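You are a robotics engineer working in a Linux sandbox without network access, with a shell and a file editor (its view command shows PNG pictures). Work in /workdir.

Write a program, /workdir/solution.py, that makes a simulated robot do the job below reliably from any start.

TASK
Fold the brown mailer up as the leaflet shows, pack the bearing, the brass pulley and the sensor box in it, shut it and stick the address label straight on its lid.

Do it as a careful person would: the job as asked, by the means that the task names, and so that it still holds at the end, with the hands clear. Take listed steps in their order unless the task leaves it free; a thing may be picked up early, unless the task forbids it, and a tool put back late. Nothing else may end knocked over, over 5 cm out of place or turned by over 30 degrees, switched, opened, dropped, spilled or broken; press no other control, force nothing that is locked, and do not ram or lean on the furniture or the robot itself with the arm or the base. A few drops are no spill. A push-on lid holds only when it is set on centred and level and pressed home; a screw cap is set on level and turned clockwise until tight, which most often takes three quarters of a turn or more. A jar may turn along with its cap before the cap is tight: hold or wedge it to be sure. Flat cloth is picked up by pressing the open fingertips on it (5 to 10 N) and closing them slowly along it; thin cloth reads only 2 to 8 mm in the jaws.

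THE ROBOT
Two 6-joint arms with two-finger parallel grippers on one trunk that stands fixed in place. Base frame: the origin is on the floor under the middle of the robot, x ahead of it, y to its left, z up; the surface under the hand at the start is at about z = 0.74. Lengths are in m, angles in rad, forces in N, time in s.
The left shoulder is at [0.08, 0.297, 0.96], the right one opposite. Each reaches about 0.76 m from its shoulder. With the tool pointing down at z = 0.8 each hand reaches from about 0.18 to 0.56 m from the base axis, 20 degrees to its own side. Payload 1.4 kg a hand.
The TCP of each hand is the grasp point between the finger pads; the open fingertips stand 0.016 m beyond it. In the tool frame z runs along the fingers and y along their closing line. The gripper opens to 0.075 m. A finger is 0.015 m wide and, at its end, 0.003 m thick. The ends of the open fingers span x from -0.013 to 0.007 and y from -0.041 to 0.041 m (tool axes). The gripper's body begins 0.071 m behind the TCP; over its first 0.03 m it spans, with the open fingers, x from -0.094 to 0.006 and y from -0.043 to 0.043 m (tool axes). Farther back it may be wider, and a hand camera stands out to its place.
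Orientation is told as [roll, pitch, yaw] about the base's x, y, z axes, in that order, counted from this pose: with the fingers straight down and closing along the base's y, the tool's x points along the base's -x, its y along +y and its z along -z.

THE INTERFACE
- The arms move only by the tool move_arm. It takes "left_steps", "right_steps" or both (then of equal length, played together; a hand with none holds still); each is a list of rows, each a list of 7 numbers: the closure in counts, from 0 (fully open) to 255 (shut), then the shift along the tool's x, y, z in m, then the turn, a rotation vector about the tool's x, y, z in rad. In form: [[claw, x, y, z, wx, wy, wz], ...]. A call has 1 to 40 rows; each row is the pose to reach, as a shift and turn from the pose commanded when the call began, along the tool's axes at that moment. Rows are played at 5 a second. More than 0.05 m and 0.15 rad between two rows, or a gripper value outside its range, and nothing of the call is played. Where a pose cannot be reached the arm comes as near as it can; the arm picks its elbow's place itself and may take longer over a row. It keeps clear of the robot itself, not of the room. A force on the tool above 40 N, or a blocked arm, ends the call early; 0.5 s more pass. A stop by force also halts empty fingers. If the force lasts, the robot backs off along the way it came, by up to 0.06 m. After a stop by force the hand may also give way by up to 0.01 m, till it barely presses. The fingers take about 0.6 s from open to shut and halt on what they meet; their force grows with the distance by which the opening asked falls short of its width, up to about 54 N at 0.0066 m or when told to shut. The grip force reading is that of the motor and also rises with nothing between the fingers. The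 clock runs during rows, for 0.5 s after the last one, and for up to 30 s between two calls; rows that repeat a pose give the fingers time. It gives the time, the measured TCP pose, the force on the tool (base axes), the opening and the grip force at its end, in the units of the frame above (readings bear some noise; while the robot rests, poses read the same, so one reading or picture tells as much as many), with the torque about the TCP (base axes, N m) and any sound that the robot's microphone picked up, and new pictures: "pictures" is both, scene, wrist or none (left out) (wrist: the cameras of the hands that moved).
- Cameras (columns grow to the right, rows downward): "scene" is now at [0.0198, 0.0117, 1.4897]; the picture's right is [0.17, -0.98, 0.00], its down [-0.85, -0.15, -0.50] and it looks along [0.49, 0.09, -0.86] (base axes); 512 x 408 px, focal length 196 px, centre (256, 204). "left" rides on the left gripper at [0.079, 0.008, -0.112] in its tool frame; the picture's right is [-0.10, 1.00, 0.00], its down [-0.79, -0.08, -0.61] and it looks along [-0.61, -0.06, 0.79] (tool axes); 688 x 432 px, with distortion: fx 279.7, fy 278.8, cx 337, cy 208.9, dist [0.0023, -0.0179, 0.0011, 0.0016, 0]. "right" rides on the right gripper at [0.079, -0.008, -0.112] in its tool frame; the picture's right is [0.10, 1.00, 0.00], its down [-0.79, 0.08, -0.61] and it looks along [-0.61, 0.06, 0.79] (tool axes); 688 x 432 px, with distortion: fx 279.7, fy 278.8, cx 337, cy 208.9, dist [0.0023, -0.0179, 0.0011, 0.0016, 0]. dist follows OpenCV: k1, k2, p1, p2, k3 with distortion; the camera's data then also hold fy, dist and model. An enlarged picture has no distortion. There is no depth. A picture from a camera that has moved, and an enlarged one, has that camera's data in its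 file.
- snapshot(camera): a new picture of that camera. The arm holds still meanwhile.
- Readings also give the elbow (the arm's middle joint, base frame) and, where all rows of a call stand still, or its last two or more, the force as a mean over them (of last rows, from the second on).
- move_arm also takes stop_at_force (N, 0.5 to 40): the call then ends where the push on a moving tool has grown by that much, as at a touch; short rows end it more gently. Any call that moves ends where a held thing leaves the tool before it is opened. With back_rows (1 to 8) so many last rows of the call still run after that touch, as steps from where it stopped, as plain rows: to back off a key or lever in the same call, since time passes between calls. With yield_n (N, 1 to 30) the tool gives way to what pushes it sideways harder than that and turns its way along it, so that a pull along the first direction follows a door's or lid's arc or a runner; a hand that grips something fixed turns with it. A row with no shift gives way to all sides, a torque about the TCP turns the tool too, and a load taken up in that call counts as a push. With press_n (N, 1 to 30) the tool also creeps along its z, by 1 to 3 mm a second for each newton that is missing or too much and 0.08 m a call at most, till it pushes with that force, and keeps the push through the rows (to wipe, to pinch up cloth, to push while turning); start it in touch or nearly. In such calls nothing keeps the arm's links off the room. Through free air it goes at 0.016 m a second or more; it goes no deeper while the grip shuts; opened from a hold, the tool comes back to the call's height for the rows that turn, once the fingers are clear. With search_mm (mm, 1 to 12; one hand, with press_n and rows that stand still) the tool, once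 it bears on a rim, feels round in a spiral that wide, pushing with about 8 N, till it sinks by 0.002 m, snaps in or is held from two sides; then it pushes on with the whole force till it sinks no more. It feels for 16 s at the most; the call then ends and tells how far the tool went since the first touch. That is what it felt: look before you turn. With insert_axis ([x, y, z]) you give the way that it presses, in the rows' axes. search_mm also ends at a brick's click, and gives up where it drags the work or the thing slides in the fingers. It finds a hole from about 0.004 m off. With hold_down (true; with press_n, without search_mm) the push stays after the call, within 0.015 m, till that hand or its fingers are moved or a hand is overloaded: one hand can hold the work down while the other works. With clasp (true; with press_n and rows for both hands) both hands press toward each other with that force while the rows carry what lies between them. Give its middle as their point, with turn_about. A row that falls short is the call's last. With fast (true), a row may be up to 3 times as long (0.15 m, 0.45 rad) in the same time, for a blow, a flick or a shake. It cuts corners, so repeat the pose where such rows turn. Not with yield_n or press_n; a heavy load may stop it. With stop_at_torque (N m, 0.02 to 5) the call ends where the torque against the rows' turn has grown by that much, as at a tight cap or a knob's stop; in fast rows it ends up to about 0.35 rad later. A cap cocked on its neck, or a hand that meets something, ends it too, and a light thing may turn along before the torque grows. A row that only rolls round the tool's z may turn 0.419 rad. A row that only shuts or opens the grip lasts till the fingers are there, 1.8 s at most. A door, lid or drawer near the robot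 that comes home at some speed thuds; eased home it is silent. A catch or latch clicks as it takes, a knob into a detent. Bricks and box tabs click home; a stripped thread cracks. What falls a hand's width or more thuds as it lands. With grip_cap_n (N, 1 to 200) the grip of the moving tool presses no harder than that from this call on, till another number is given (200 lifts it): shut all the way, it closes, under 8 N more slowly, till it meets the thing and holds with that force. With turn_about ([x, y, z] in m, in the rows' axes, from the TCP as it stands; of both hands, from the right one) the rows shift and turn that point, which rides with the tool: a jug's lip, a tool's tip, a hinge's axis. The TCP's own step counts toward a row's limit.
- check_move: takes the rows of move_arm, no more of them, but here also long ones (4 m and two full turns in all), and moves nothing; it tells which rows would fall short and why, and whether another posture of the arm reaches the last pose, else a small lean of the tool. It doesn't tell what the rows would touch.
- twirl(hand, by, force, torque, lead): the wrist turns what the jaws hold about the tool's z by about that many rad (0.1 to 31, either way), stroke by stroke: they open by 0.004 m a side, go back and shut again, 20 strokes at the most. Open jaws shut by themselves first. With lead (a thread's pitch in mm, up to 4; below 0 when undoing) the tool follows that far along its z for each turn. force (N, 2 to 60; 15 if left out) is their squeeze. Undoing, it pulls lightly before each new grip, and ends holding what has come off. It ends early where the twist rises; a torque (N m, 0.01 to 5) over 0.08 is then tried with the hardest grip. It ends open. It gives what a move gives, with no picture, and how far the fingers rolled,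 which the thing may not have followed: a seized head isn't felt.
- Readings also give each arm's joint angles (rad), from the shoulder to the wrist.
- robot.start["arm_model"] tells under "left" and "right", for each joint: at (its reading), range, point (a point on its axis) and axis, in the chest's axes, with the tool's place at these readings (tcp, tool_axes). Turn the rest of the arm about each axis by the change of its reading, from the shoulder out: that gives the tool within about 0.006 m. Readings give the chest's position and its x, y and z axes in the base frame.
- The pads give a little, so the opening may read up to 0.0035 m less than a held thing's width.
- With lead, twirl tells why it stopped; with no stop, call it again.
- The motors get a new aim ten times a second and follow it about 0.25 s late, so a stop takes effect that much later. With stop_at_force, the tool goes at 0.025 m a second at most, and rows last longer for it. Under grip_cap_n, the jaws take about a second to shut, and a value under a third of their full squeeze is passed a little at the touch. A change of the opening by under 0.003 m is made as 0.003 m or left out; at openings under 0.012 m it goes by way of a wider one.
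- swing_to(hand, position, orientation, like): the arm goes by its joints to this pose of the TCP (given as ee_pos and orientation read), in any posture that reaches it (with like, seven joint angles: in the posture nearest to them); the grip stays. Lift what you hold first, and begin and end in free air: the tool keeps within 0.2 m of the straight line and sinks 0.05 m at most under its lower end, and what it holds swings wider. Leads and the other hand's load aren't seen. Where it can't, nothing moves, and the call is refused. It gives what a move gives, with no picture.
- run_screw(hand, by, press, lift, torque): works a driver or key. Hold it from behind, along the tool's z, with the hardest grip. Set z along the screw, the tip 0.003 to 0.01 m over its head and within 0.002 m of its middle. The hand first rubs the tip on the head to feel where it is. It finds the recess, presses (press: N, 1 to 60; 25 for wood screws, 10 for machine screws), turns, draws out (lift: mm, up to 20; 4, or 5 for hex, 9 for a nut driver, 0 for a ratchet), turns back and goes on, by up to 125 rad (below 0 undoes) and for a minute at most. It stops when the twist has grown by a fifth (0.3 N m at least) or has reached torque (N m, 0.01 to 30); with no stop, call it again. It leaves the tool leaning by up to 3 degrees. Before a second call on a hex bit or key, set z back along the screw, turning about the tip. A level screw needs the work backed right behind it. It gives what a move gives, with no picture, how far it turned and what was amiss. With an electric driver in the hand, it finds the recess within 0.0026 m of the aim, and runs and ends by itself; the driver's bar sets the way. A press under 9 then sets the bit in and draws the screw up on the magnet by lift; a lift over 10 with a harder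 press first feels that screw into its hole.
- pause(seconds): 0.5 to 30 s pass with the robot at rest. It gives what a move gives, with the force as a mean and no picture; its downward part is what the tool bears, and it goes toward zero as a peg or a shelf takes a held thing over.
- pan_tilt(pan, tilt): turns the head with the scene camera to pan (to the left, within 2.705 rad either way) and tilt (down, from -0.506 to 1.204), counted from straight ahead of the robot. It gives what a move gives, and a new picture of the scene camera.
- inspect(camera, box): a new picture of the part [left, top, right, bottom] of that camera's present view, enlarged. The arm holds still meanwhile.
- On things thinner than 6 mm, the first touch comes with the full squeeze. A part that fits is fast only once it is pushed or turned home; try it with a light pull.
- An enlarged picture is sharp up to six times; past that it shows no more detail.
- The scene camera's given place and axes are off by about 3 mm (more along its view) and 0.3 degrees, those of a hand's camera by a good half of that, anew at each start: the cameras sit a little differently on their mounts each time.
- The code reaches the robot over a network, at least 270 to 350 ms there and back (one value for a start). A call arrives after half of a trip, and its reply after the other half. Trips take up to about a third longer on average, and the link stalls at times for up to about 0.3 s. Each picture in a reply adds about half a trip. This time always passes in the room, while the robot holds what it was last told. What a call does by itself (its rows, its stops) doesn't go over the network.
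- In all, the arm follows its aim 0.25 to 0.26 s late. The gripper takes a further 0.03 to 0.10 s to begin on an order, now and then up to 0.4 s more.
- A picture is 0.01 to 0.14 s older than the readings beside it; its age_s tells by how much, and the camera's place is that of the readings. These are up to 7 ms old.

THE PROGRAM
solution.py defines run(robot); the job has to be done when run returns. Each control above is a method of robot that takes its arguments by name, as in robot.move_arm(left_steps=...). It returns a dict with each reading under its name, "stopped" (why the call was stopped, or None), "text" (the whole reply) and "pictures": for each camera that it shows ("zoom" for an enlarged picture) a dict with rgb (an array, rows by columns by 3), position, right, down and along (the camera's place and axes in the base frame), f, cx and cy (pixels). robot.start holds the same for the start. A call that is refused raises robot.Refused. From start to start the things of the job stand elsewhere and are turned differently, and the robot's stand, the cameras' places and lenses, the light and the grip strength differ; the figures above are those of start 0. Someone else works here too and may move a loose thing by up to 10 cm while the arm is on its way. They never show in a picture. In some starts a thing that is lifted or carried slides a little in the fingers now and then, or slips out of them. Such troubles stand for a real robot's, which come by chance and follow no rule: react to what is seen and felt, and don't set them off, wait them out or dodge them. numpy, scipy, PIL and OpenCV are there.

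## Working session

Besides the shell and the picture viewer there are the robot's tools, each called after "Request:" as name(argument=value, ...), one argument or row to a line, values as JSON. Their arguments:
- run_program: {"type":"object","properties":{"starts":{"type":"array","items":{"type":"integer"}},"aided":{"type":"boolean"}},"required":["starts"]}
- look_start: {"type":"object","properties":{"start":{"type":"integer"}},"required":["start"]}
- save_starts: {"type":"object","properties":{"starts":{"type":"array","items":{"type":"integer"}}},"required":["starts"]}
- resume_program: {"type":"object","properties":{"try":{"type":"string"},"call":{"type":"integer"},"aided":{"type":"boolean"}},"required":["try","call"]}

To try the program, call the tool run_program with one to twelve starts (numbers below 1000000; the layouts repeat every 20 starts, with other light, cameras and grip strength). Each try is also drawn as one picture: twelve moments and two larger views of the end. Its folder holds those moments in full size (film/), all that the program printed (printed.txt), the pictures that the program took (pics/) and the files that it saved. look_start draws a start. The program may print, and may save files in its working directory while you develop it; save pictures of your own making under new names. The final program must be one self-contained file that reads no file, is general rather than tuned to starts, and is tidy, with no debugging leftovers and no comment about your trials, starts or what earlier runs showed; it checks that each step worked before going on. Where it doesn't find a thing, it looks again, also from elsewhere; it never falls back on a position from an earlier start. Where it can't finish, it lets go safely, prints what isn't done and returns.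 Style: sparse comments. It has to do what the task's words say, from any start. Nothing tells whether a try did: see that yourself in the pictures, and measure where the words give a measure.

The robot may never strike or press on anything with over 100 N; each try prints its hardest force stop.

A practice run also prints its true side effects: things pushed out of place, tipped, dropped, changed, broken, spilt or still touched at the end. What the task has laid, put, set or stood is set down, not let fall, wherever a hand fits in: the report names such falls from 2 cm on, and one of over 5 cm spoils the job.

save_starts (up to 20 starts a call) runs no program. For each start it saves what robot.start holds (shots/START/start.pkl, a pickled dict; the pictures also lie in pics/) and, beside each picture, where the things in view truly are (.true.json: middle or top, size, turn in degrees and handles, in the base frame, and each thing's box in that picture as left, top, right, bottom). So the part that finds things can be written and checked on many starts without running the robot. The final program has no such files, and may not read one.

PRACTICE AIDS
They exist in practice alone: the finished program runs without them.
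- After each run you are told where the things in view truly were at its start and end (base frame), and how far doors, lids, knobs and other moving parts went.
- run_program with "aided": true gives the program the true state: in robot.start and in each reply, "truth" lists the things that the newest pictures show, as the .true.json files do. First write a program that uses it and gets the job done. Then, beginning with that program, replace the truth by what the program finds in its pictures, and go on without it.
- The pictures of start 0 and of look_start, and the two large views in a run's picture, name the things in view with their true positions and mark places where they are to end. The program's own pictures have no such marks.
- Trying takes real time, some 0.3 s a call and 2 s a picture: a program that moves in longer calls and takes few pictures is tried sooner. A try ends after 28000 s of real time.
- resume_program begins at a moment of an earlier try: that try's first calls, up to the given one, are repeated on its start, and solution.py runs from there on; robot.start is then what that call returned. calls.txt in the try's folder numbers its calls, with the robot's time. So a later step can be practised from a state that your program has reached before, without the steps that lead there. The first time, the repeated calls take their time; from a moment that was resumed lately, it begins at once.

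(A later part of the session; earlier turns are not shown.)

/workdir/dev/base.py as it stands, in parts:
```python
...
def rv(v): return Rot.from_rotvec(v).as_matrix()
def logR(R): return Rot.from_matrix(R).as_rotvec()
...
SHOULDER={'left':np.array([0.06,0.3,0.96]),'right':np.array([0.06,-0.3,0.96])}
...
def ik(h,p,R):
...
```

View /tmp/m.png

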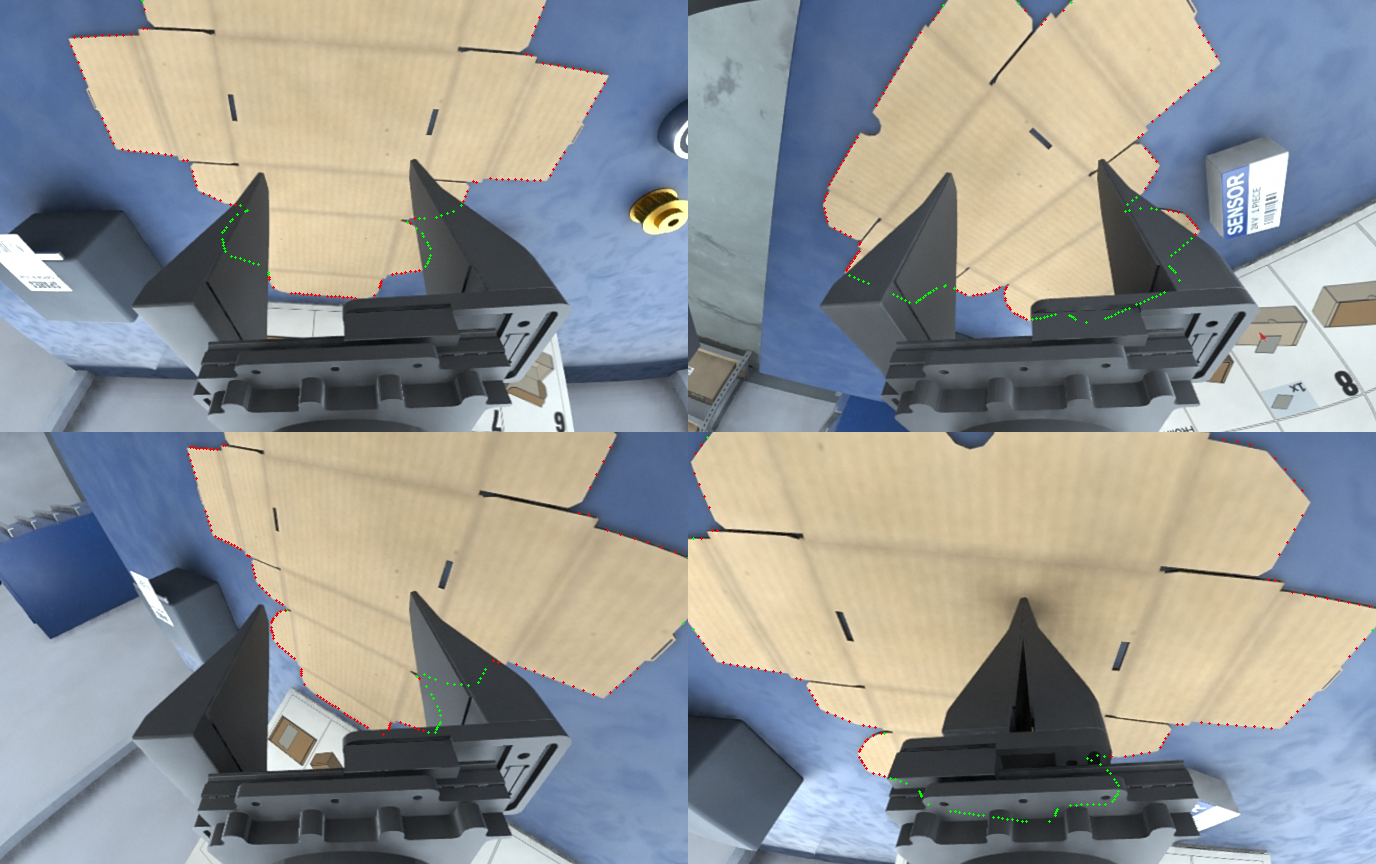

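```bash
cd /workdir; ls; ls dev; ls runs | tail -20; cat dev/base.py; cat dev/mot.py
```

```text
dev
pics
runs
shots
solution.py
start0
an1.py
base.py
cal.pkl
mont.py
mot.py
tools.py
vis0.py
002_start1
003_start0
004_start0
005_start0
006_start0
007_start0
008_start0
009_start0
010_start14
011_start14
012_start14
013_start0
013_start13
013_start14
014_start1
014_start15
014_start21
import numpy as np, cv2, pickle
from scipy.spatial.transform import Rotation as Rot
R0=np.diag([-1.,1,-1])
def ori2R(o): return Rot.from_euler('xyz',o).as_matrix()@R0
def R2ori(R): return Rot.from_matrix(R@R0).as_euler('xyz')
def rv(v): return Rot.from_rotvec(v).as_matrix()
def logR(R): return Rot.from_matrix(R).as_rotvec()
def unit(v):
    v=np.asarray(v,float); return v/np.linalg.norm(v)
def frame(z,y):
    z=unit(z); y=np.asarray(y,float); y=unit(y-z*(y@z)); return np.column_stack([np.cross(y,z),y,z])
def proj(p,P):
    d=np.asarray(P,float)-p['position']
    z=d@np.array(p['along'])
    return np.stack([p['cx']+p['f']*(d@np.array(p['right']))/z,p['cy']+p.get('fy',p['f'])*(d@np.array(p['down']))/z],-1)
def zoom_at(robot,p,P,half,cam='scene'):
    c=proj(p,P); h,w=p['rgb'].shape[:2]
    a=half; b=half*h/w
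    c[0]=np.clip(c[0],a,w-a); c[1]=np.clip(c[1],b,h-b)
    return robot.inspect(camera=cam,box=[int(c[0]-a),int(c[1]-b),int(c[0]+a),int(c[1]+b)])
SHOULDER={'left':np.array([0.06,0.3,0.96]),'right':np.array([0.06,-0.3,0.96])}
LIM=np.array([[-2.58,3.02],[-1.536,2.059],[0.035,3.054],[-1.536,1.536],[-1.536,1.536],[-2.059,2.059]])
def ik(h,p,R):
    w=np.asarray(p)+R@[-0.044,0,-0.1663]-SHOULDER[h]
    az=np.arctan2(w[1],w[0]); f=np.array([np.cos(az),np.sin(az),0]); n=np.array([-f[1],f[0],0])
    z=R[:,2]; phi=np.arctan2(z@f,z[2])%(2*np.pi); b=np.arcsin(np.clip(z@n,-1,1))
    e=-np.cos(phi)*f+np.sin(phi)*np.array([0,0,1.])
    r=np.arctan2(R[:,1]@e,-R[:,0]@e)
    a=np.array([w@f-0.02-0.074*np.sin(phi),w[2]-0.074*np.cos(phi)]); D=np.linalg.norm(a)
    c=(D*D-0.264**2-0.2522**2)/(2*0.264*0.2522)
    el=np.arccos(np.clip(c,-1,1))
    q2=np.arctan2(a[0],a[1])-np.arctan2(0.2522*np.sin(el),0.264+0.2522*np.cos(el))
    q4=el+0.2402
    q=np.array([-az if h=='left' else az,q2,q4,phi-q2-q4,b,r])
    m=min(np.min(np.minimum(q-LIM[:,0],LIM[:,1]-q)),(0.5162-D)*8)
    return q,m
import time
T0=time.time()
Z=np.array([0,0,1.])
class Bot:
    def __init__(s,robot):
        s.r=robot; s.last=robot.start
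        s.cmd={h:s.meas(h) for h in ('left','right')}
        s.claw={h:int(round(255*(1-robot.start[h+'_finger_gap']/0.075))) for h in s.cmd}
        s.claw={h:min(255,max(0,v)) for h,v in s.claw.items()}
    def meas(s,h): return np.array(s.last[h+'_ee_pos']),ori2R(s.last[h+'_orientation'])
    def force(s,h): return np.array(s.last[h+'_ft_force'])
    def swing(s,h,p,R):
        s.last=s.r.swing_to(hand=h,position=[float(x) for x in p],orientation=[float(x) for x in R2ori(R)])
        s.cmd[h]=(np.array(p,float),R)
    def expand(s,h,way,step,ang):
        p,R=s.cmd[h]; c=s.claw[h]; out=[]
        for w in way:
            q,Q=np.array(w[0],float),w[1]; d=w[2] if len(w)>2 else c
            t=logR(R.T@Q)
            n=max(1,int(np.ceil(np.linalg.norm(q-p)/step-1e-6)),int(np.ceil(np.linalg.norm(t)/ang-1e-6)))
            out+=[(p+(q-p)*k/n,R@rv(t*k/n),int(round(c+(d-c)*k/n))) for k in range(1,n+1)]
            p,R,c=q,Q,d
        return out
    def move(s,step=0.03,ang=0.13,left=None,right=None,**kw):
        seq={h:s.expand(h,w,step,ang) for h,w in (('left',left),('right',right)) if w}
        n=max(len(v) for v in seq.values())
        for v in seq.values(): v+=[v[-1]]*(n-len(v))
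        for i in range(0,n,40):
            a={}
            for h,v in seq.items():
                p,R=s.cmd[h]
                a[h+'_steps']=[[c]+[float(x) for x in R.T@(q-p)]+[float(x) for x in logR(R.T@Q)] for q,Q,c in v[i:i+40]]
            s.last=s.r.move_arm(**a,**{'pictures':'none',**kw})
            for h,v in seq.items():
                q,Q,c=v[i:i+40][-1]; s.cmd[h]=(q,Q); s.claw[h]=c
                if s.last['stopped']: s.cmd[h]=s.meas(h)
            for l in s.last['text'].split('\n'):
                if 'short by' in l: print('!!',l[:5],l[56:200]); s.cmd[l.split()[0]]=s.meas(l.split()[0])
            if s.last['stopped']: break
        return s.last
    def show(s,h,tag=''):
        p,R=s.meas(h); q,Q=s.cmd[h]
        print('[%.0f/%.0f]'%(s.last['time_s'],time.time()-T0),tag,h,'p',np.round(p*1000,1),'err',np.round((p-q)*1000,1),'rot',np.round(np.degrees(logR(R@Q.T)),1),'F',s.force(h),'gap',s.last[h+'_finger_gap'],s.last['stopped'] or '')
def angles(r):
    ab=lambda n:''.join(w[0] for w in n.replace('brown mailer ','').split()) if n!='brown mailer lid' else 'lid'
    o=' '.join('%s=%d'%(ab(t['name']),round(t['now'])) for t in r.get('truth',[]) if 'now' in t)
    for t in r.get('truth',[]):
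        if t['name']=='brown mailer': o+=' | %s yaw %s tilt %s'%(t['centre'],t['yaw'],t['tilt'])
    return o
def look(b,P,half=55,tag=''):
    if not hasattr(b,'sp'): b.sp=b.r.snapshot(camera='scene')['pictures']['scene']
    r=zoom_at(b.r,b.sp,P,half)
    print('   ',tag,angles(r))
    return r
import sys
sys.stdout=open('log.txt','w',buffering=1)
def boxframe(r):
    m=[t for t in r['truth'] if t['name']=='brown mailer'][0]
    C=np.array(m['centre'][:2]+[0.74]); a=np.radians(m['yaw'])
    U=np.array([np.cos(a),np.sin(a),0]); V=np.cross(Z,U)
    return C,U,V
def track(b,h,poses,lim=0.05,gain=0.8,n=1):
    if not hasattr(b,'off'): b.off={}
    for p,R in poses:
      for i in range(n):
        dp,dr=b.off.get(h,(np.zeros(3),np.zeros(3)))
        b.move(**{h:[(p+dp,rv(dr)@R)]*2},step=0.012)
        m,M=b.meas(h)
        dp=dp+gain*(p-m); dr=dr+gain*logR(R@M.T)
        dp*=min(1,lim/np.linalg.norm(dp))
        b.off[h]=(dp,dr)
```

```bash
cd /workdir; cat dev/vis0.py; cat dev/an1.py; cat dev/tools.py; cat dev/mont.py; sed -n '/^def run/,$p' solution.py
```

```text
HALF=[(0,-95),(7.5,-98.5),(11.5,-105.7),(86,-105.7),(86,-103.6),(107.5,-102.3),(133.3,-87.5),(133.3,-59.5),(129.5,-55.2),(130,-53.7),(143,-53.7),(143,-49.5),(200.5,-46.2),(200.5,-11),(200.5,11),(200.5,46.2),(143,49.3),(143,53.5),(130,53.5),(129.5,55.2),(133.3,59.5),(133.3,87.5),(107.5,102),(86,103.3),(80.5,107.5),(92.8,112.9),(100.8,119.5),(110.5,131.5),(122,150.9),(122,183),(79,199),(78.3,205.3),(73,206.5),(73,231),(71.2,239.5),(65.7,247.4),(58,251.7),(50,253.2),(0,253.2)]
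OUT=np.array(HALF+[(-u,v) for u,v in HALF[-2:0:-1]])/1000
def outline(step=0.006):
    P=[];N=[]
    for a,b in zip(OUT,np.roll(OUT,-1,0)):
        L=np.linalg.norm(b-a)
        if L<0.009 or (abs(a[0])>0.2 and abs(a[1])<0.012 and abs(b[1])<0.012): continue
        t=(b-a)/L; n=max(1,int(L/step))
        for k in range(n): P.append(a+t*(0.003+(L-0.006)*(k+0.5)/n)); N.append([t[1],-t[0]])
    P=np.array(P);N=np.array(N)
    return np.c_[P,np.full(len(P),0.0024)],np.c_[N,np.zeros(len(P))]
def campose(p): return np.array(p['position']),Rot.from_matrix(np.column_stack([p['right'],p['down'],p['along']])).as_matrix()
def pix(p,X):
    z=np.maximum(X[...,2],1e-3); x=X[...,0]/z; y=X[...,1]/z
    if p.get('dist') is not None:
        k1,k2,p1,p2,k3=p['dist']; r=np.minimum(x*x+y*y,2.6); g=1+r*(k1+r*(k2+r*k3))
        x,y=x*g+2*p1*x*y+p2*(r+2*x*x),y*g+p1*(r+2*y*y)+2*p2*x*y
    return np.stack([p['cx']+p['f']*x-0.5,p['cy']+p.get('fy',p['f'])*y-0.5],-1)
def sample(im,q):
    q=q.astype(np.float32)
    return cv2.remap(im,q[...,0].reshape(q.shape[0],-1),q[...,1].reshape(q.shape[0],-1),cv2.INTER_LINEAR,borderMode=cv2.BORDER_CONSTANT,borderValue=0).reshape(q.shape[:-1])
def brown(p):
    im=cv2.GaussianBlur(p['rgb'].astype(np.float32),(0,0),0.7)
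    return np.clip((im[...,0]-im[...,2])/(im[...,0]+im[...,2]+40)*8,-1,1)
def fitcam(p,B,BR,show=None):
    P,N=outline(); P=B+P@BR.T; N=N@BR.T
    c,R=campose(p); im=brown(p)
    def geo(c,R):
        q=pix(p,(P-c)@R); n=pix(p,(P+N*1e-3-c)@R)-q; t=pix(p,(P+np.cross(N,[0,0,1])*1e-3-c)@R)-q
        m=np.stack([t[:,1],-t[:,0]],1); m/=np.linalg.norm(m,axis=1)[:,None]+1e-9
        return q,m*np.sign((m*n).sum(1))[:,None]
    best=(-1e9,)
    for a in np.arange(-7,7.1,1):
        for b in np.arange(-7,7.1,1):
          for g in (-3,0,3):
            Q=R@rv(np.radians([a,b,g])); q,n=geo(c,Q)
            s=(sample(im,q-5*n)-sample(im,q+5*n)).sum()
            if s>best[0]: best=(s,Q)
    R=best[1]
    for w in (12,10,8,6,4,3,3):
        q,n=geo(c,R); d=np.arange(-w-2,w+2.01,0.5)
        s=sample(im,q[:,None]+n[:,None]*d[None,:,None])
        g=s[:,:-8]-s[:,8:]; g2=np.maximum(s[:,2:-6]-s[:,6:-2],0)
        k=(g+g2).argmax(1); i=np.arange(len(k)); dd=d[4:-4]
        ok=(s[i,k]>0.15)&(s[i,k+8]<-0.15)&(q[:,0]>w+3)&(q[:,1]>w+3)&(q[:,0]<im.shape[1]-w-3)&(q[:,1]<im.shape[0]-w-3)
        wt=g2**2*(abs(dd[None]-dd[k][:,None])<=2); e=(wt*dd).sum(1)/(wt.sum(1)+1e-9)
        tgt=q+n*e[:,None]
        for it in range(3):
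            f=lambda x:((pix(p,(P-c-x[:3])@(rv(x[3:])@R))-tgt)*n).sum(1)[ok]
            r=f(np.zeros(6)); J=np.stack([(f(np.eye(6)[j]*1e-5)-r)/1e-5 for j in range(6)],1)
            W=1/(1+(r/(w/5))**2); H=J.T@(J*W[:,None])+np.diag([1e3]*3+[10]*3)
            x=-np.linalg.solve(H,J.T@(W*r)); c=c+x[:3]; R=rv(x[3:])@R
    if show is not None:
        o=p['rgb'].copy(); q,n=geo(c,R)
        for a,k in zip(q,ok):
            if abs(a).max()<2000: cv2.circle(o,(int(round(a[0])),int(round(a[1]))),1,(255,0,0) if k else (0,255,0),-1)
        show.append(o)
    return c,R,ok.sum(),np.median(abs(r)) if len(r) else 9,np.linalg.inv(H)
import sys; sys.path.insert(0,'/workdir/dev')
from tools import *
exec(open('/workdir/dev/vis0.py').read())
def truepose(r):
    T={t['name']:t for t in r['truth']}; m=T['brown mailer']
    ax=[t for t in r['truth'] if 'axis' in t]; a0=np.radians(m['yaw'])
    d=[(np.arctan2(t['axis'][1],t['axis'][0])-a0+np.pi/4)%(np.pi/2)-np.pi/4 for t in ax]
    return np.array(m['centre'][:2]+[0.74]),rv([0,0,a0+np.mean(d)])
res={}
for run in sys.argv[1:]:
    D=pickle.load(open(run+'/data.pkl','rb')); B,BR=truepose(D[0][3]); show=[]; res[run]=[]
    for h,tag,cmd,r in D[1:]:
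        p=r['pictures'][h]; c0,Q0=campose(p)
        c,Q,n,e,cov=fitcam(p,B,BR,show)
        tp=np.array(r[h+'_ee_pos']); tR=ori2R(r[h+'_orientation']); dR=Q@Q0.T
        P=c+dR@(tp-c0)
        res[run].append(dict(h=h,tag=tag,cmd=cmd,p=tp,R=tR,tp=P,tR=dR@tR,n=n,e=e,cov=cov,c=c,q=r[h+'_joint angles'],F=r[h+'_ft_force'],M=r[h+'_moment']))
        if run==sys.argv[1]: print(h[0],tag,np.round(np.degrees(R2ori(tR))),n,'%.2f'%e,'dp',np.round((P-tp)*1000,1),'dr',np.round(np.degrees(logR(dR)),1),*(['P',np.round((P+dR@tR[:,2]*0.016)*1000,1),'F',r[h+'_ft_force']] if 'load' in tag else []))
    if run==sys.argv[1]: Image.fromarray(np.vstack([np.hstack([show[i] for i in row]) for row in ((0,3),(7,14))])).save('/tmp/m.png')
pickle.dump(res,open('/workdir/dev/cal.pkl','wb'))
import json,sys,glob
sys.path.insert(0,'/workdir/dev')
from base import *
from PIL import Image
def loadpic(f):
    f=f[:-4] if f.endswith('.png') else f
    p=json.load(open(f+'.json')); p['rgb']=np.array(Image.open(f+'.png').convert('RGB'))
    return p
def rect(p,O,A,B,ra,rb,res=0.0005):
    a=np.arange(ra[0],ra[1],res); b=np.arange(rb[1],rb[0],-res)
    P=np.asarray(O)+a[None,:,None]*np.asarray(A)+b[:,None,None]*np.asarray(B)
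    q=proj(p,P).astype(np.float32)-0.5
    return cv2.remap(p['rgb'],q[...,0],q[...,1],cv2.INTER_CUBIC)
def grid(im,ra,rb,res,step=0.01):
    im=im.copy(); ov=im.copy()
    for a in np.arange(np.ceil(ra[0]/step-1e-6)*step,ra[1],step):
        x=int(round((a-ra[0])/res)); cv2.line(ov,(x,0),(x,im.shape[0]),(255,255,0) if abs(a)<1e-6 else (0,255,255),1)
    for b in np.arange(np.ceil(rb[0]/step-1e-6)*step,rb[1],step):
        y=int(round((rb[1]-b)/res)); cv2.line(ov,(0,y),(im.shape[1],y),(255,255,0) if abs(b)<1e-6 else (0,255,255),1)
    im=cv2.addWeighted(im,0.75,ov,0.25,0)
    for a in np.arange(np.ceil(ra[0]/step/2-1e-6)*step*2,ra[1],step*2):
        cv2.putText(im,'%d'%round(a*1000),(int((a-ra[0])/res)-10,10),0,0.35,(255,255,0))
    for b in np.arange(np.ceil(rb[0]/step/2-1e-6)*step*2,rb[1],step*2):
        cv2.putText(im,'%d'%round(b*1000),(0,int((rb[1]-b)/res)+4),0,0.35,(255,255,0))
    return im
import sys,glob
from PIL import Image, ImageDraw
def mont(fs,cols=3,out='/tmp/m.png',scale=1.0):
    ims=[Image.open(f).convert('RGB') for f in fs]
    w=int(max(i.width for i in ims)*scale); h=int(max(i.height for i in ims)*scale)
    W=Image.new('RGB',(w*min(cols,len(ims)),h*((len(ims)+cols-1)//cols)))
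    for i,(f,im) in enumerate(zip(fs,ims)):
        im=im.resize((int(im.width*scale),int(im.height*scale)),Image.LANCZOS)
        d=ImageDraw.Draw(im); t=f.split('/')[-1][:-4]
        d.rectangle([0,0,6*len(t)+4,12],fill='black'); d.text((2,0),t,fill='yellow')
        W.paste(im,(w*(i%cols),h*(i//cols)))
    W.save(out)
if __name__=='__main__':
    mont(sys.argv[3:],int(sys.argv[1]),scale=float(sys.argv[2]))
def run(robot):
    b=Bot(robot)
    C,U,V=boxframe(robot.start)
    data=[]
    park={'left':([0.25,0.5,1.0],R0),'right':([0.25,-0.5,1.0],R0)}
    def rec(h,tag):
        r=dict(b.last); data.append((h,tag,b.cmd[h],r)); pickle.dump(data,open('data.pkl','wb'))
    b.swing('left',*park['left']); b.swing('right',*park['right'])
    r=robot.pan_tilt(pan=0,tilt=1.1); b.last=zoom_at(robot,r['pictures']['scene'],C+V*0.06,80); rec('left','scene')
    for h,sg in (('left',1),('right',-1)):
        for dx,dy,z,yaw,pit,rol in ((0,0,.12,0,0,0),(0,0,.06,0,0,0),(0,0,.1,0,0,0),(0,.08,.1,-50,0,0),(0,0,.1,-90,0,0),(0,0.0,.1,-60,-30,0),(.05,0,.1,0,-25,0),(0,0.05,.1,0,0,-35),(0,0.03,.1,0,0,20),(0,0,.1,40,0,0),(-.02,0.04,.1,0,15,0)):
            R=ori2R(np.radians([rol*sg,pit,yaw*sg])); p=np.array([C[0]+dx,C[1]*0.5+dy*sg,0.74+z])
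            if ik(h,p,R)[1]<0.05: continue
            b.move(**{h:[(p,R)]},step=0.045,ang=0.14,pictures='wrist'); rec(h,'free')
        p=np.array([C[0]-0.02,C[1]*0.5+0.02*sg,0.759])
        b.move(**{h:[(p+Z*0.04,R0,255)]},pictures='wrist'); rec(h,'free')
        for d in ((0,0,-8),(0,0,-25),(0,0,-60),(0,12,-60),(0,30,-60),(0,0,-60),(0,-30,-60),(0,0,-60),(25,0,-60),(0,0,-60),(-25,0,-60),(0,0,20)):
            b.move(**{h:[(p+np.array(d)/1000,R0)]},step=0.015,pictures='wrist'); rec(h,'load%s'%(d,))
        b.move(**{h:[(p+Z*0.1,R0),park[h]]},step=0.045)
```

View /workdir/start0/pics/000_scene.png

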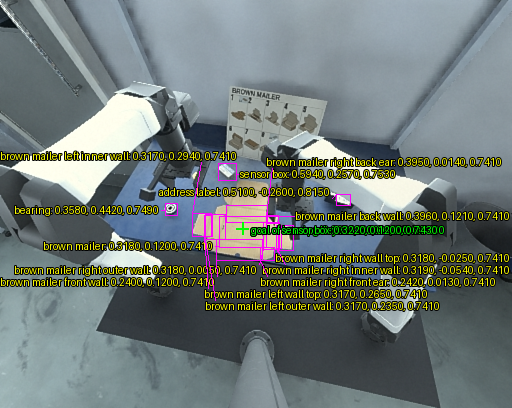

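```bash
cd /workdir; ls runs/002_start1/pics runs/003_start0/pics runs/004_start0/pics runs/005_start0/pics runs/014_start1/pics | head -120; ls shots/0 shots/0/pics; python3 - <<'E'
import json,glob
for s in range(20):
    T={}
    for f in glob.glob(f'shots/{s}/pics/*.true.json'):
        d=json.load(open(f))
        d=d if isinstance(d,list) else d.get('things',d)
        for t in d: T[t['name']]=t
    o=[]
    for n in ('brown mailer','bearing','brass pulley','sensor box','address label'):
        t=T.get(n)
        o.append('%s %s %s'%(n.split()[-1],t.get('centre',t.get('top'))[:2],t.get('yaw')) if t else n+' -')
    print(s,' | '.join(o))
E
```

```text
runs/002_start1/pics:
000_left.json
000_left.png
000_right.json
000_right.png
000_scene.json
000_scene.png

runs/003_start0/pics:
000_left.json
000_left.png
000_right.json
000_right.png
000_scene.json
000_scene.png
003_scene.json
003_scene.png
004_zoom.json
004_zoom.png
005_zoom.json
005_zoom.png
006_zoom.json
006_zoom.png
007_zoom.json
007_zoom.png
008_zoom.json
008_zoom.png
009_zoom.json
009_zoom.png

runs/004_start0/pics:
000_left.json
000_left.png
000_right.json
000_right.png
000_scene.json
000_scene.png
003_scene.json
003_scene.png
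004_zoom.json
004_zoom.png
005_zoom.json
005_zoom.png
006_zoom.json
006_zoom.png
007_zoom.json
007_zoom.png
008_zoom.json
008_zoom.png
009_zoom.json
009_zoom.png
010_scene.json
010_scene.png
013_zoom.json
013_zoom.png
017_zoom.json
017_zoom.png
021_zoom.json
021_zoom.png
025_zoom.json
025_zoom.png
028_zoom.json
028_zoom.png
033_zoom.json
033_zoom.png

runs/005_start0/pics:
000_left.json
000_left.png
000_right.json
000_right.png
000_scene.json
000_scene.png
003_scene.json
003_scene.png
019_scene.json
019_scene.png
020_zoom.json
020_zoom.png
026_zoom.json
026_zoom.png
028_zoom.json
028_zoom.png
030_zoom.json
030_zoom.png
033_zoom.json
033_zoom.png
035_zoom.json
035_zoom.png
038_zoom.json
038_zoom.png

runs/014_start1/pics:
000_left.json
000_left.png
000_right.json
000_right.png
000_scene.json
000_scene.png
003_scene.json
003_scene.png
004_zoom.json
004_zoom.png
005_left.json
005_left.png
006_left.json
006_left.png
008_left.json
008_left.png
009_left.json
009_left.png
010_left.json
010_left.png
012_left.json
012_left.png
013_left.json
013_left.png
015_left.json
015_left.png
016_left.json
shots/0:
pics
start.pkl

shots/0/pics:
000_left.json
000_left.png
000_left.true.json
000_right.json
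000_right.png
000_right.true.json
000_scene.json
000_scene.png
000_scene.true.json
0 mailer [0.318, 0.12] -90.0 | bearing [0.358, 0.442] 113.0 | pulley [0.543, 0.385] -2.0 | box [0.594, 0.257] -125.0 | label [0.51, -0.26] -101.0
1 mailer [0.371, -0.027] -99.0 | bearing [0.399, 0.262] -117.0 | pulley [0.486, 0.278] -111.0 | box [0.547, 0.114] 149.0 | label [0.46, -0.329] -91.0
2 mailer [0.414, 0.084] 118.0 | bearing [0.618, 0.146] 36.0 | pulley [0.481, 0.24] -58.0 | box [0.449, 0.342] 84.0 | label [0.565, -0.356] -106.0
3 mailer [0.346, 0.071] -114.0 | bearing [0.549, 0.307] -101.0 | pulley [0.403, 0.308] -56.0 | box [0.528, 0.426] 89.0 | label [0.527, -0.271] -124.0
4 mailer [0.414, 0.144] -146.0 | bearing [0.24, 0.222] 39.0 | pulley [0.338, 0.364] -146.0 | box [0.463, 0.383] -165.0 | label [0.395, -0.251] -87.0
5 mailer [0.458, -0.097] -55.0 | bearing [0.674, 0.143] -14.0 | pulley [0.557, 0.192] 25.0 | box [0.469, 0.202] -81.0 | label [0.599, -0.495] -60.0
6 mailer [0.325, -0.153] -30.0 | bearing [0.208, 0.188] -131.0 | pulley [0.488, 0.132] 132.0 | box [0.344, 0.209] -94.0 | label [0.289, -0.435] -121.0
7 mailer [0.345, -0.092] 57.0 | bearing [0.296, 0.19] 116.0 | pulley [0.367, 0.323] -43.0 | box [0.546, 0.284] 143.0 | label [0.501, -0.348] -125.0
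8 mailer [0.468, -0.035] -59.0 | bearing [0.593, 0.189] -46.0 | pulley [0.581, 0.311] 48.0 | box [0.689, 0.276] -101.0 | label [0.571, -0.355] -59.0
9 mailer [0.269, -0.191] -70.0 | bearing [0.401, 0.04] -127.0 | pulley [0.376, 0.17] -142.0 | box [0.233, 0.256] -110.0 | label [0.443, -0.44] -113.0
10 mailer [0.374, 0.086] 124.0 | bearing [0.56, 0.428] -11.0 | pulley [0.284, 0.304] 104.0 | box [0.511, 0.253] -22.0 | label [0.566, -0.249] -115.0
11 mailer [0.337, -0.068] -50.0 | bearing [0.559, 0.181] -95.0 | pulley [0.466, 0.296] 82.0 | box [0.289, 0.284] -6.0 | label [0.537, -0.418] -69.0
12 mailer [0.537, -0.116] 108.0 | bearing [0.319, 0.286] 115.0 | pulley [0.33, 0.053] 26.0 | box [0.347, 0.17] 17.0 | label [0.369, -0.385] -101.0
13 mailer [0.419, 0.065] 71.0 | bearing [0.544, 0.304] -10.0 | pulley [0.537, 0.387] 76.0 | box [0.458, 0.334] 86.0 | label [0.375, -0.265] -124.0
14 mailer [0.405, 0.072] -100.0 | bearing [0.554, 0.196] 71.0 | pulley [0.652, 0.13] -85.0 | box [0.675, 0.307] -151.0 | label [0.631, -0.308] -91.0
15 mailer [0.376, -0.045] -72.0 | bearing [0.571, 0.165] -95.0 | pulley [0.432, 0.278] -55.0 | box [0.386, 0.443] 29.0 | label [0.444, -0.347] -67.0
16 mailer [0.447, 0.128] 160.0 | bearing [0.312, 0.413] 55.0 | pulley [0.397, 0.369] -112.0 | box [0.495, 0.354] -60.0 | label [0.407, -0.206] -123.0
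17 mailer [0.459, -0.06] -116.0 | bearing [0.401, 0.122] -140.0 | pulley [0.635, 0.004] -34.0 | box [0.509, 0.178] -152.0 | label [0.421, -0.449] -119.0
18 mailer [0.463, -0.136] -98.0 | bearing [0.497, 0.151] 111.0 | pulley [0.304, 0.092] -101.0 | box [0.448, 0.278] -25.0 | label [0.414, -0.437] -114.0
19 mailer [0.434, -0.057] -99.0 | bearing [0.551, 0.275] 12.0 | pulley [0.432, 0.259] -34.0 | box [0.557, 0.128] 171.0 | label [0.53, -0.34] -106.0
```

```bash
cd /workdir; python3 dev/mont.py 3 1.0 runs/003_start0/pics/00[4-9]_zoom.png
```

```text
(no output)
```

View /tmp/m.png

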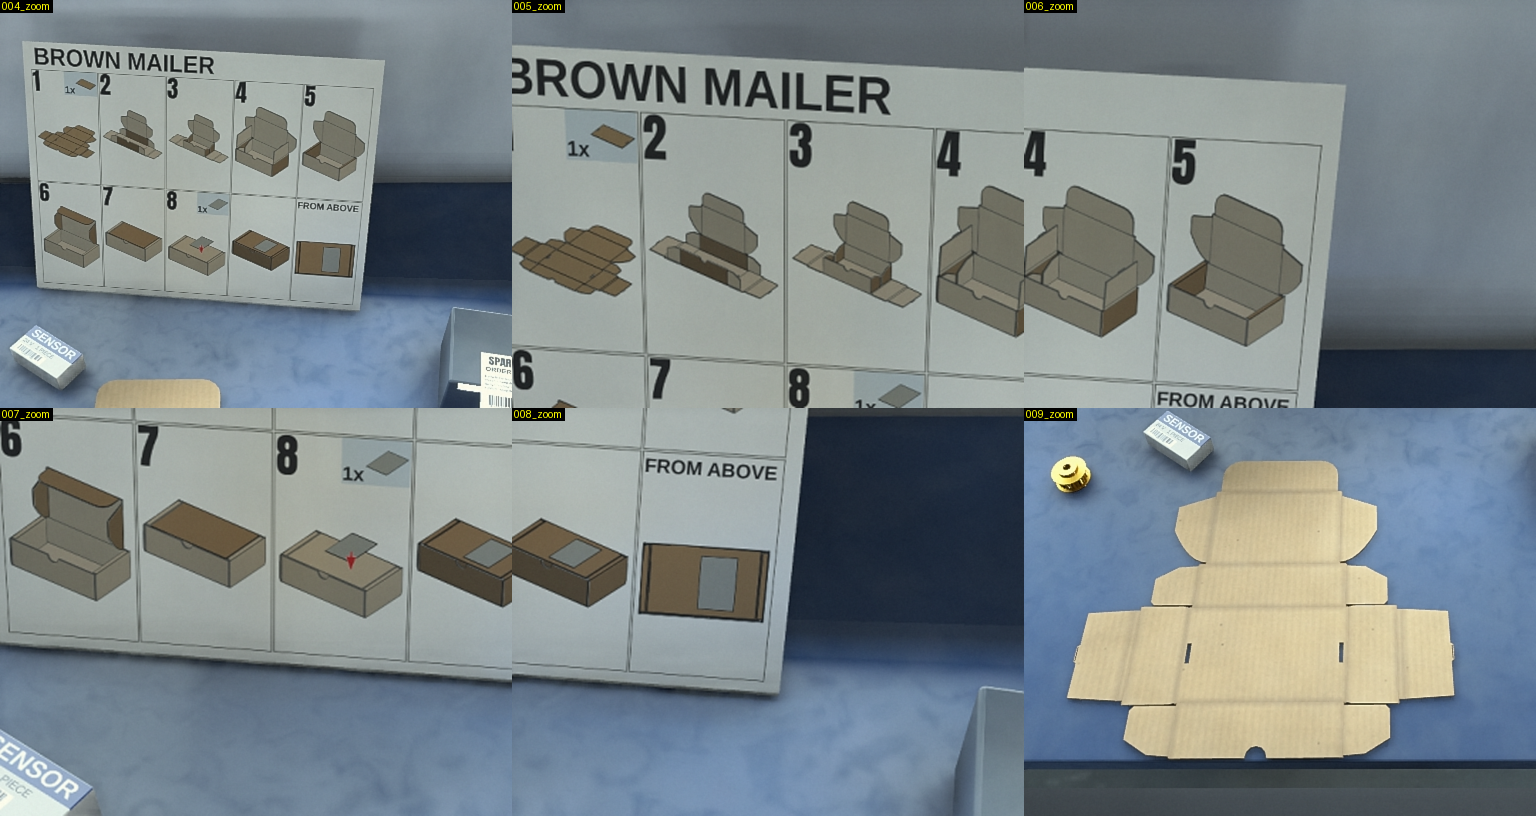

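```bash
cd /workdir; cat > dev/an2.py <<'E'
import sys; sys.path.insert(0,'/workdir/dev')
from base import *
from scipy.optimize import least_squares
np.set_printoptions(linewidth=200,suppress=True)
Z=np.array([0,0,1.])
def fk(h,q):
    az=-q[0] if h=='left' else q[0]
    f=np.array([np.cos(az),np.sin(az),0]); n=np.array([-f[1],f[0],0]); d=lambda a:np.sin(a)*f+np.cos(a)*Z
    S=SHOULDER[h]+0.02*f; E=S+0.264*d(q[1]); W=E+0.2522*d(q[1]+q[2]-0.2402); phi=q[1]+q[2]+q[3]
    P=W+0.074*d(phi); z=np.cos(q[4])*d(phi)+np.sin(q[4])*n; e=d(phi-np.pi/2); g=np.cross(z,e)
    x=-np.cos(q[5])*e-np.sin(q[5])*g; R=np.column_stack([x,np.cross(z,x),z])
    pts=np.array([SHOULDER[h],S,E,W,P,P]); ax=np.array([-Z if h=='left' else Z,n,n,n,np.cross(d(phi),n),z])
    return P-R@[-0.044,0,-0.1663],R,pts,ax
if __name__=='__main__':
  res=pickle.load(open('dev/cal.pkl','rb'))
  for run,D in res.items():
    for h in ('left','right'):
        d=[x for x in D if x['h']==h and x['n']>40 and x['e']<0.4]
        fr=[x for x in d if x['tag']=='free']
        for x in d:
            x['qq']=ik(h,x['p'],x['R'])[0]; p,R,_,_=fk(h,x['qq']); assert np.abs(R-x['R']).max()<1e-6,(R,x['R'])
        def resid(v,d):
            o=[]
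            for x in d:
                p,R,_,_=fk(h,x['qq']+v[:6]); R2=R@rv(v[9:12]); p2=p+R@v[6:9]
                o.append(np.r_[(p2-x['tp'])*1000,np.degrees(logR(R2@x['tR'].T))*4])
            return np.array(o)
        s=least_squares(lambda v:np.r_[resid(v,fr).ravel(),v[:6]/0.05,v[6:9]/0.002*.5,v[9:]/0.004*.5],np.zeros(12))
        print(run,h,len(fr),np.round(np.degrees(s.x[:6]),2),np.round(s.x[6:9]*1000,1),np.round(np.degrees(s.x[9:]),2))
        print(np.round(resid(s.x,fr).std(0),2))
        if run==list(res)[0]:
            for x,r in zip(d,resid(s.x,d)): print('  ',x['tag'],x['n'],np.round(r/[1,1,1,4,4,4],1),np.round(np.degrees(ik(h,x['tp'],x['tR'])[0]-x['qq']),2))
E
python3 dev/an2.py
```

```text
runs/014_start1 left 11 [ 0.11 -2.18  3.66 -3.32 -1.34  0.18] [-4.7 -0.2  2.4] [0.16 0.08 0.01]
[1.31 1.11 1.09 1.09 0.94 0.52]
   free 115 [ 1.4 -0.5  0.2  0.2  0.1 -0.1] [-0.26 -1.72  3.43 -3.79 -1.56  0.47]
   free 89 [ 0.9 -1.2  1.3 -0.  -0.1 -0.1] [-0.37 -1.3   2.9  -3.41 -1.58  0.53]
   free 105 [ 0.8 -1.   1.3  0.1  0.1 -0.1] [-0.34 -1.51  3.3  -3.79 -1.55  0.49]
   free 108 [ 1.1  1.2 -1.  -0.   0.  -0. ] [ 0.45 -1.04  2.01 -2.74 -1.44 -0.17]
   free 94 [ 1.1 -0.6  0.9  0.   0.1 -0.3] [ 0.55 -1.23  2.66 -3.17 -1.32 -0.58]
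   free 126 [-0.4  2.1 -1.3 -0.7  0.2  0.1] [ 0.76 -0.83  0.87 -1.41 -0.63  0.11]
   free 106 [ 1.6  0.6  0.4 -0.3 -0.1  0.2] [-0.16 -1.27  2.17 -2.62 -1.56  0.65]
   free 123 [-3.2 -1.9 -1.8 -0.1  0.5  0. ] [-0.38 -1.12  1.82 -2.6  -1.39  0.87]
   free 120 [ 0.  -0.2 -1.2  0.2 -0.  -0.1] [-0.61 -2.07  3.82 -3.8  -1.65  0.79]
   free 114 [ 1.   0.4  0.5  0.3  0.5 -0.1] [-0.08 -1.9   3.88 -4.43 -1.4   0.23]
   free 107 [-0.6 -0.9  1.1  0.2 -0.3 -0.1] [-0.58 -1.02  2.46 -3.21 -1.81  0.72]
   load(0, 0, -8) 93 [-0.5 -0.9  1.5  0.1 -0.  -0.1] [-0.48 -1.08  2.56 -3.38 -1.59  0.72]
   load(0, 0, -25) 93 [-0.8 -0.6  0.9  0.1  0.  -0. ] [-0.48 -1.1   2.44 -3.28 -1.57  0.72]
   load(0, 0, -60) 96 [-1.1 -1.1 -0.5  0.3 -0.1 -0.1] [-0.63 -1.25  2.42 -3.09 -1.8   0.8 ]
   load(0, 12, -60) 99 [-0.8 -0.  -0.4  0.3 -0.1 -0.1] [-0.5  -1.16  2.3  -3.09 -1.87  0.7 ]
   load(0, 30, -60) 99 [ 0.5  1.6 -0.8  0.5 -0.1  0. ] [-0.23 -1.25  2.41 -3.21 -1.96  0.51]
   load(0, 0, -60) 100 [-1.5 -1.5 -0.2  0.4 -0.1 -0.2] [-0.71 -1.23  2.49 -3.23 -1.88  0.84]
   load(0, -30, -60) 89 [-1.5 -4.2  0.4  0.   0.  -0.1] [-0.84 -1.52  3.13 -3.51 -1.44  1.07]
   load(0, 0, -60) 96 [-1.  -1.3 -0.2  0.2 -0.1 -0.1] [-0.63 -1.26  2.5  -3.17 -1.78  0.78]
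   load(25, 0, -60) 100 [ 1.8 -0.5 -0.1  0.4 -0.2  0.2] [-0.32 -1.42  2.97 -3.41 -1.93  0.82]
   load(0, 0, -60) 99 [-1.1 -1.8 -0.3  0.3 -0.2 -0.1] [-0.7  -1.27  2.57 -3.18 -1.87  0.84]
   load(-25, 0, -60) 94 [-2.9 -1.8 -0.1  0.1  0.1 -0.2] [-0.77 -1.18  2.29 -3.13 -1.55  0.89]
   load(0, 0, 20) 105 [-0.7 -0.7  1.5  0.1  0.  -0.1] [-0.48 -1.06  2.56 -3.43 -1.56  0.68]
runs/014_start1 right 12 [-0.64  2.61 -3.03  3.29 -1.12 -2.34] [ 0.2 -1.5 -2.3] [ 0.03  0.11 -0.05]
[1.92 1.5  1.06 0.71 1.   0.9 ]
   free 125 [-1.6 -0.6 -0.1 -0.   0.1  0.1] [-0.84  2.69 -3.74  3.92 -1.13 -2.46]
   free 93 [-0.7  0.3 -1.1  0.1 -0.1  0.1] [-0.86  2.45 -3.54  4.23 -1.12 -2.53]
   free 104 [-1.5 -0.1  0.8  0.1  0.   0.1] [-0.87  2.76 -3.66  3.93 -1.16 -2.46]
   free 112 [-0.7 -0.4 -0.1 -0.1  0.2  0.1] [-0.8   2.6  -3.61  3.8  -1.24 -2.44]
   free 82 [-3.   0.6 -0.4 -0.2 -0.1  0.1] [-1.14  3.07 -4.52  4.25 -1.04 -2.8 ]
   free 94 [ 1.5  1.6  2.5  0.1 -0.5 -0.6] [-1.06  2.52 -2.94  3.93 -0.55 -3.22]
   free 94 [-0.3  0.9  1.  -0.1 -0.3 -0.3] [-0.93  2.23 -2.75  3.5  -0.66 -2.86]
   free 93 [ 3.6 -3.7 -0.7  0.3 -0.3 -0.2] [-0.21  2.21 -2.96  4.06 -1.29 -2.27]
   free 88 [-3.3 -0.4 -1.4 -0.2  0.4  0.2] [-0.92  2.76 -4.42  4.13 -1.19 -2.41]
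   free 123 [ 2.  -0.5  0.5  0.3 -0.2 -0.3] [-0.43  2.36 -3.02  3.98 -1.17 -2.41]
   free 108 [-1.3 -2.6 -1.3  0.2  0.2 -0. ] [-0.54  2.94 -4.56  4.47 -1.34 -2.26]
   free 132 [-0.6  1.7 -0.2 -0.1 -0.  -0. ] [-1.05  2.14 -2.8   3.61 -1.03 -2.79]
   load(0, 0, -8) 103 [-1.3  2.3 -1.8  0.  -0.1 -0. ] [-1.16  2.08 -3.07  4.07 -1.05 -2.92]
   load(0, 0, -25) 103 [-1.   2.2 -2.9  0.1 -0.2 -0. ] [-1.12  1.94 -3.07  4.27 -1.05 -2.9 ]
   load(0, 0, -60) 104 [-1.3  2.8 -5.7 -0.  -0.1 -0. ] [-1.21  1.51 -3.01  4.55 -1.03 -2.98]
   load(0, 12, -60) 100 [-2.3  3.4 -5.6  0.  -0.2 -0. ] [-1.34  1.7  -3.29  4.7  -1.08 -3.1 ]
   load(0, 30, -60) 99 [-2.8  4.6 -5.9  0.2  0.  -0.1] [-1.38  1.57 -3.07  4.56 -1.37 -3.14]
   load(0, 0, -60) 103 [-0.8  2.3 -5.4  0.  -0.2 -0.1] [-1.11  1.6  -3.08  4.58 -1.03 -3.  ]
   load(0, -30, -60) 102 [ 0.8 -1.  -5.5 -0.3 -0.2 -0.3] [-0.77  1.62 -3.15  4.56 -0.71 -2.79]
   load(0, 0, -60) 105 [-1.9  2.8 -5.7 -0.2 -0.2  0. ] [-1.33  1.62 -3.17  4.59 -0.9  -3.08]
   load(25, 0, -60) 108 [ 0.7 -0.5 -6.2 -0.2 -0.3 -0.3] [-0.76  1.7  -3.34  4.75 -0.85 -2.83]
   load(0, 0, -60) 103 [-1.1  2.4 -5.4 -0.1 -0.3 -0. ] [-1.24  1.73 -3.24  4.72 -0.85 -3.02]
   load(-25, 0, -60) 104 [-2.7  4.3 -5.   0.1  0.1 -0. ] [-1.43  1.48 -2.85  4.31 -1.19 -3.17]
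   load(0, 0, 20) 127 [-0.5  0.6 -0.3  0.   0.2 -0.2] [-0.83  2.13 -2.86  3.57 -1.2  -2.78]
runs/014_start21 left 11 [ 0.23 -2.09  3.55 -3.38 -1.41  0.04] [0.2 0.2 0.9] [ 0.29  0.04 -0.  ]
[1.21 1.04 1.06 0.99 0.77 0.66]
runs/014_start21 right 11 [-0.64  2.79 -3.07  3.18 -0.88 -2.02] [ 1.4  3.3 -6.6] [ 0.14  0.31 -0.08]
[1.98 1.89 1.29 1.31 1.29 1.39]
runs/014_start15 left 11 [ 0.44  0.31  0.2  -0.56  1.85  0.28] [ 0.8 -3.1 -3. ] [-0.05  0.07  0.04]
[0.89 1.07 0.67 1.08 0.49 1.14]
runs/014_start15 right 12 [ 1.06 -1.29  2.07 -2.51 -1.32 -1.63] [ 0.7  0.4 -0.9] [ 0.22  0.21 -0.05]
[0.75 0.69 0.8  1.   0.86 0.91]
```

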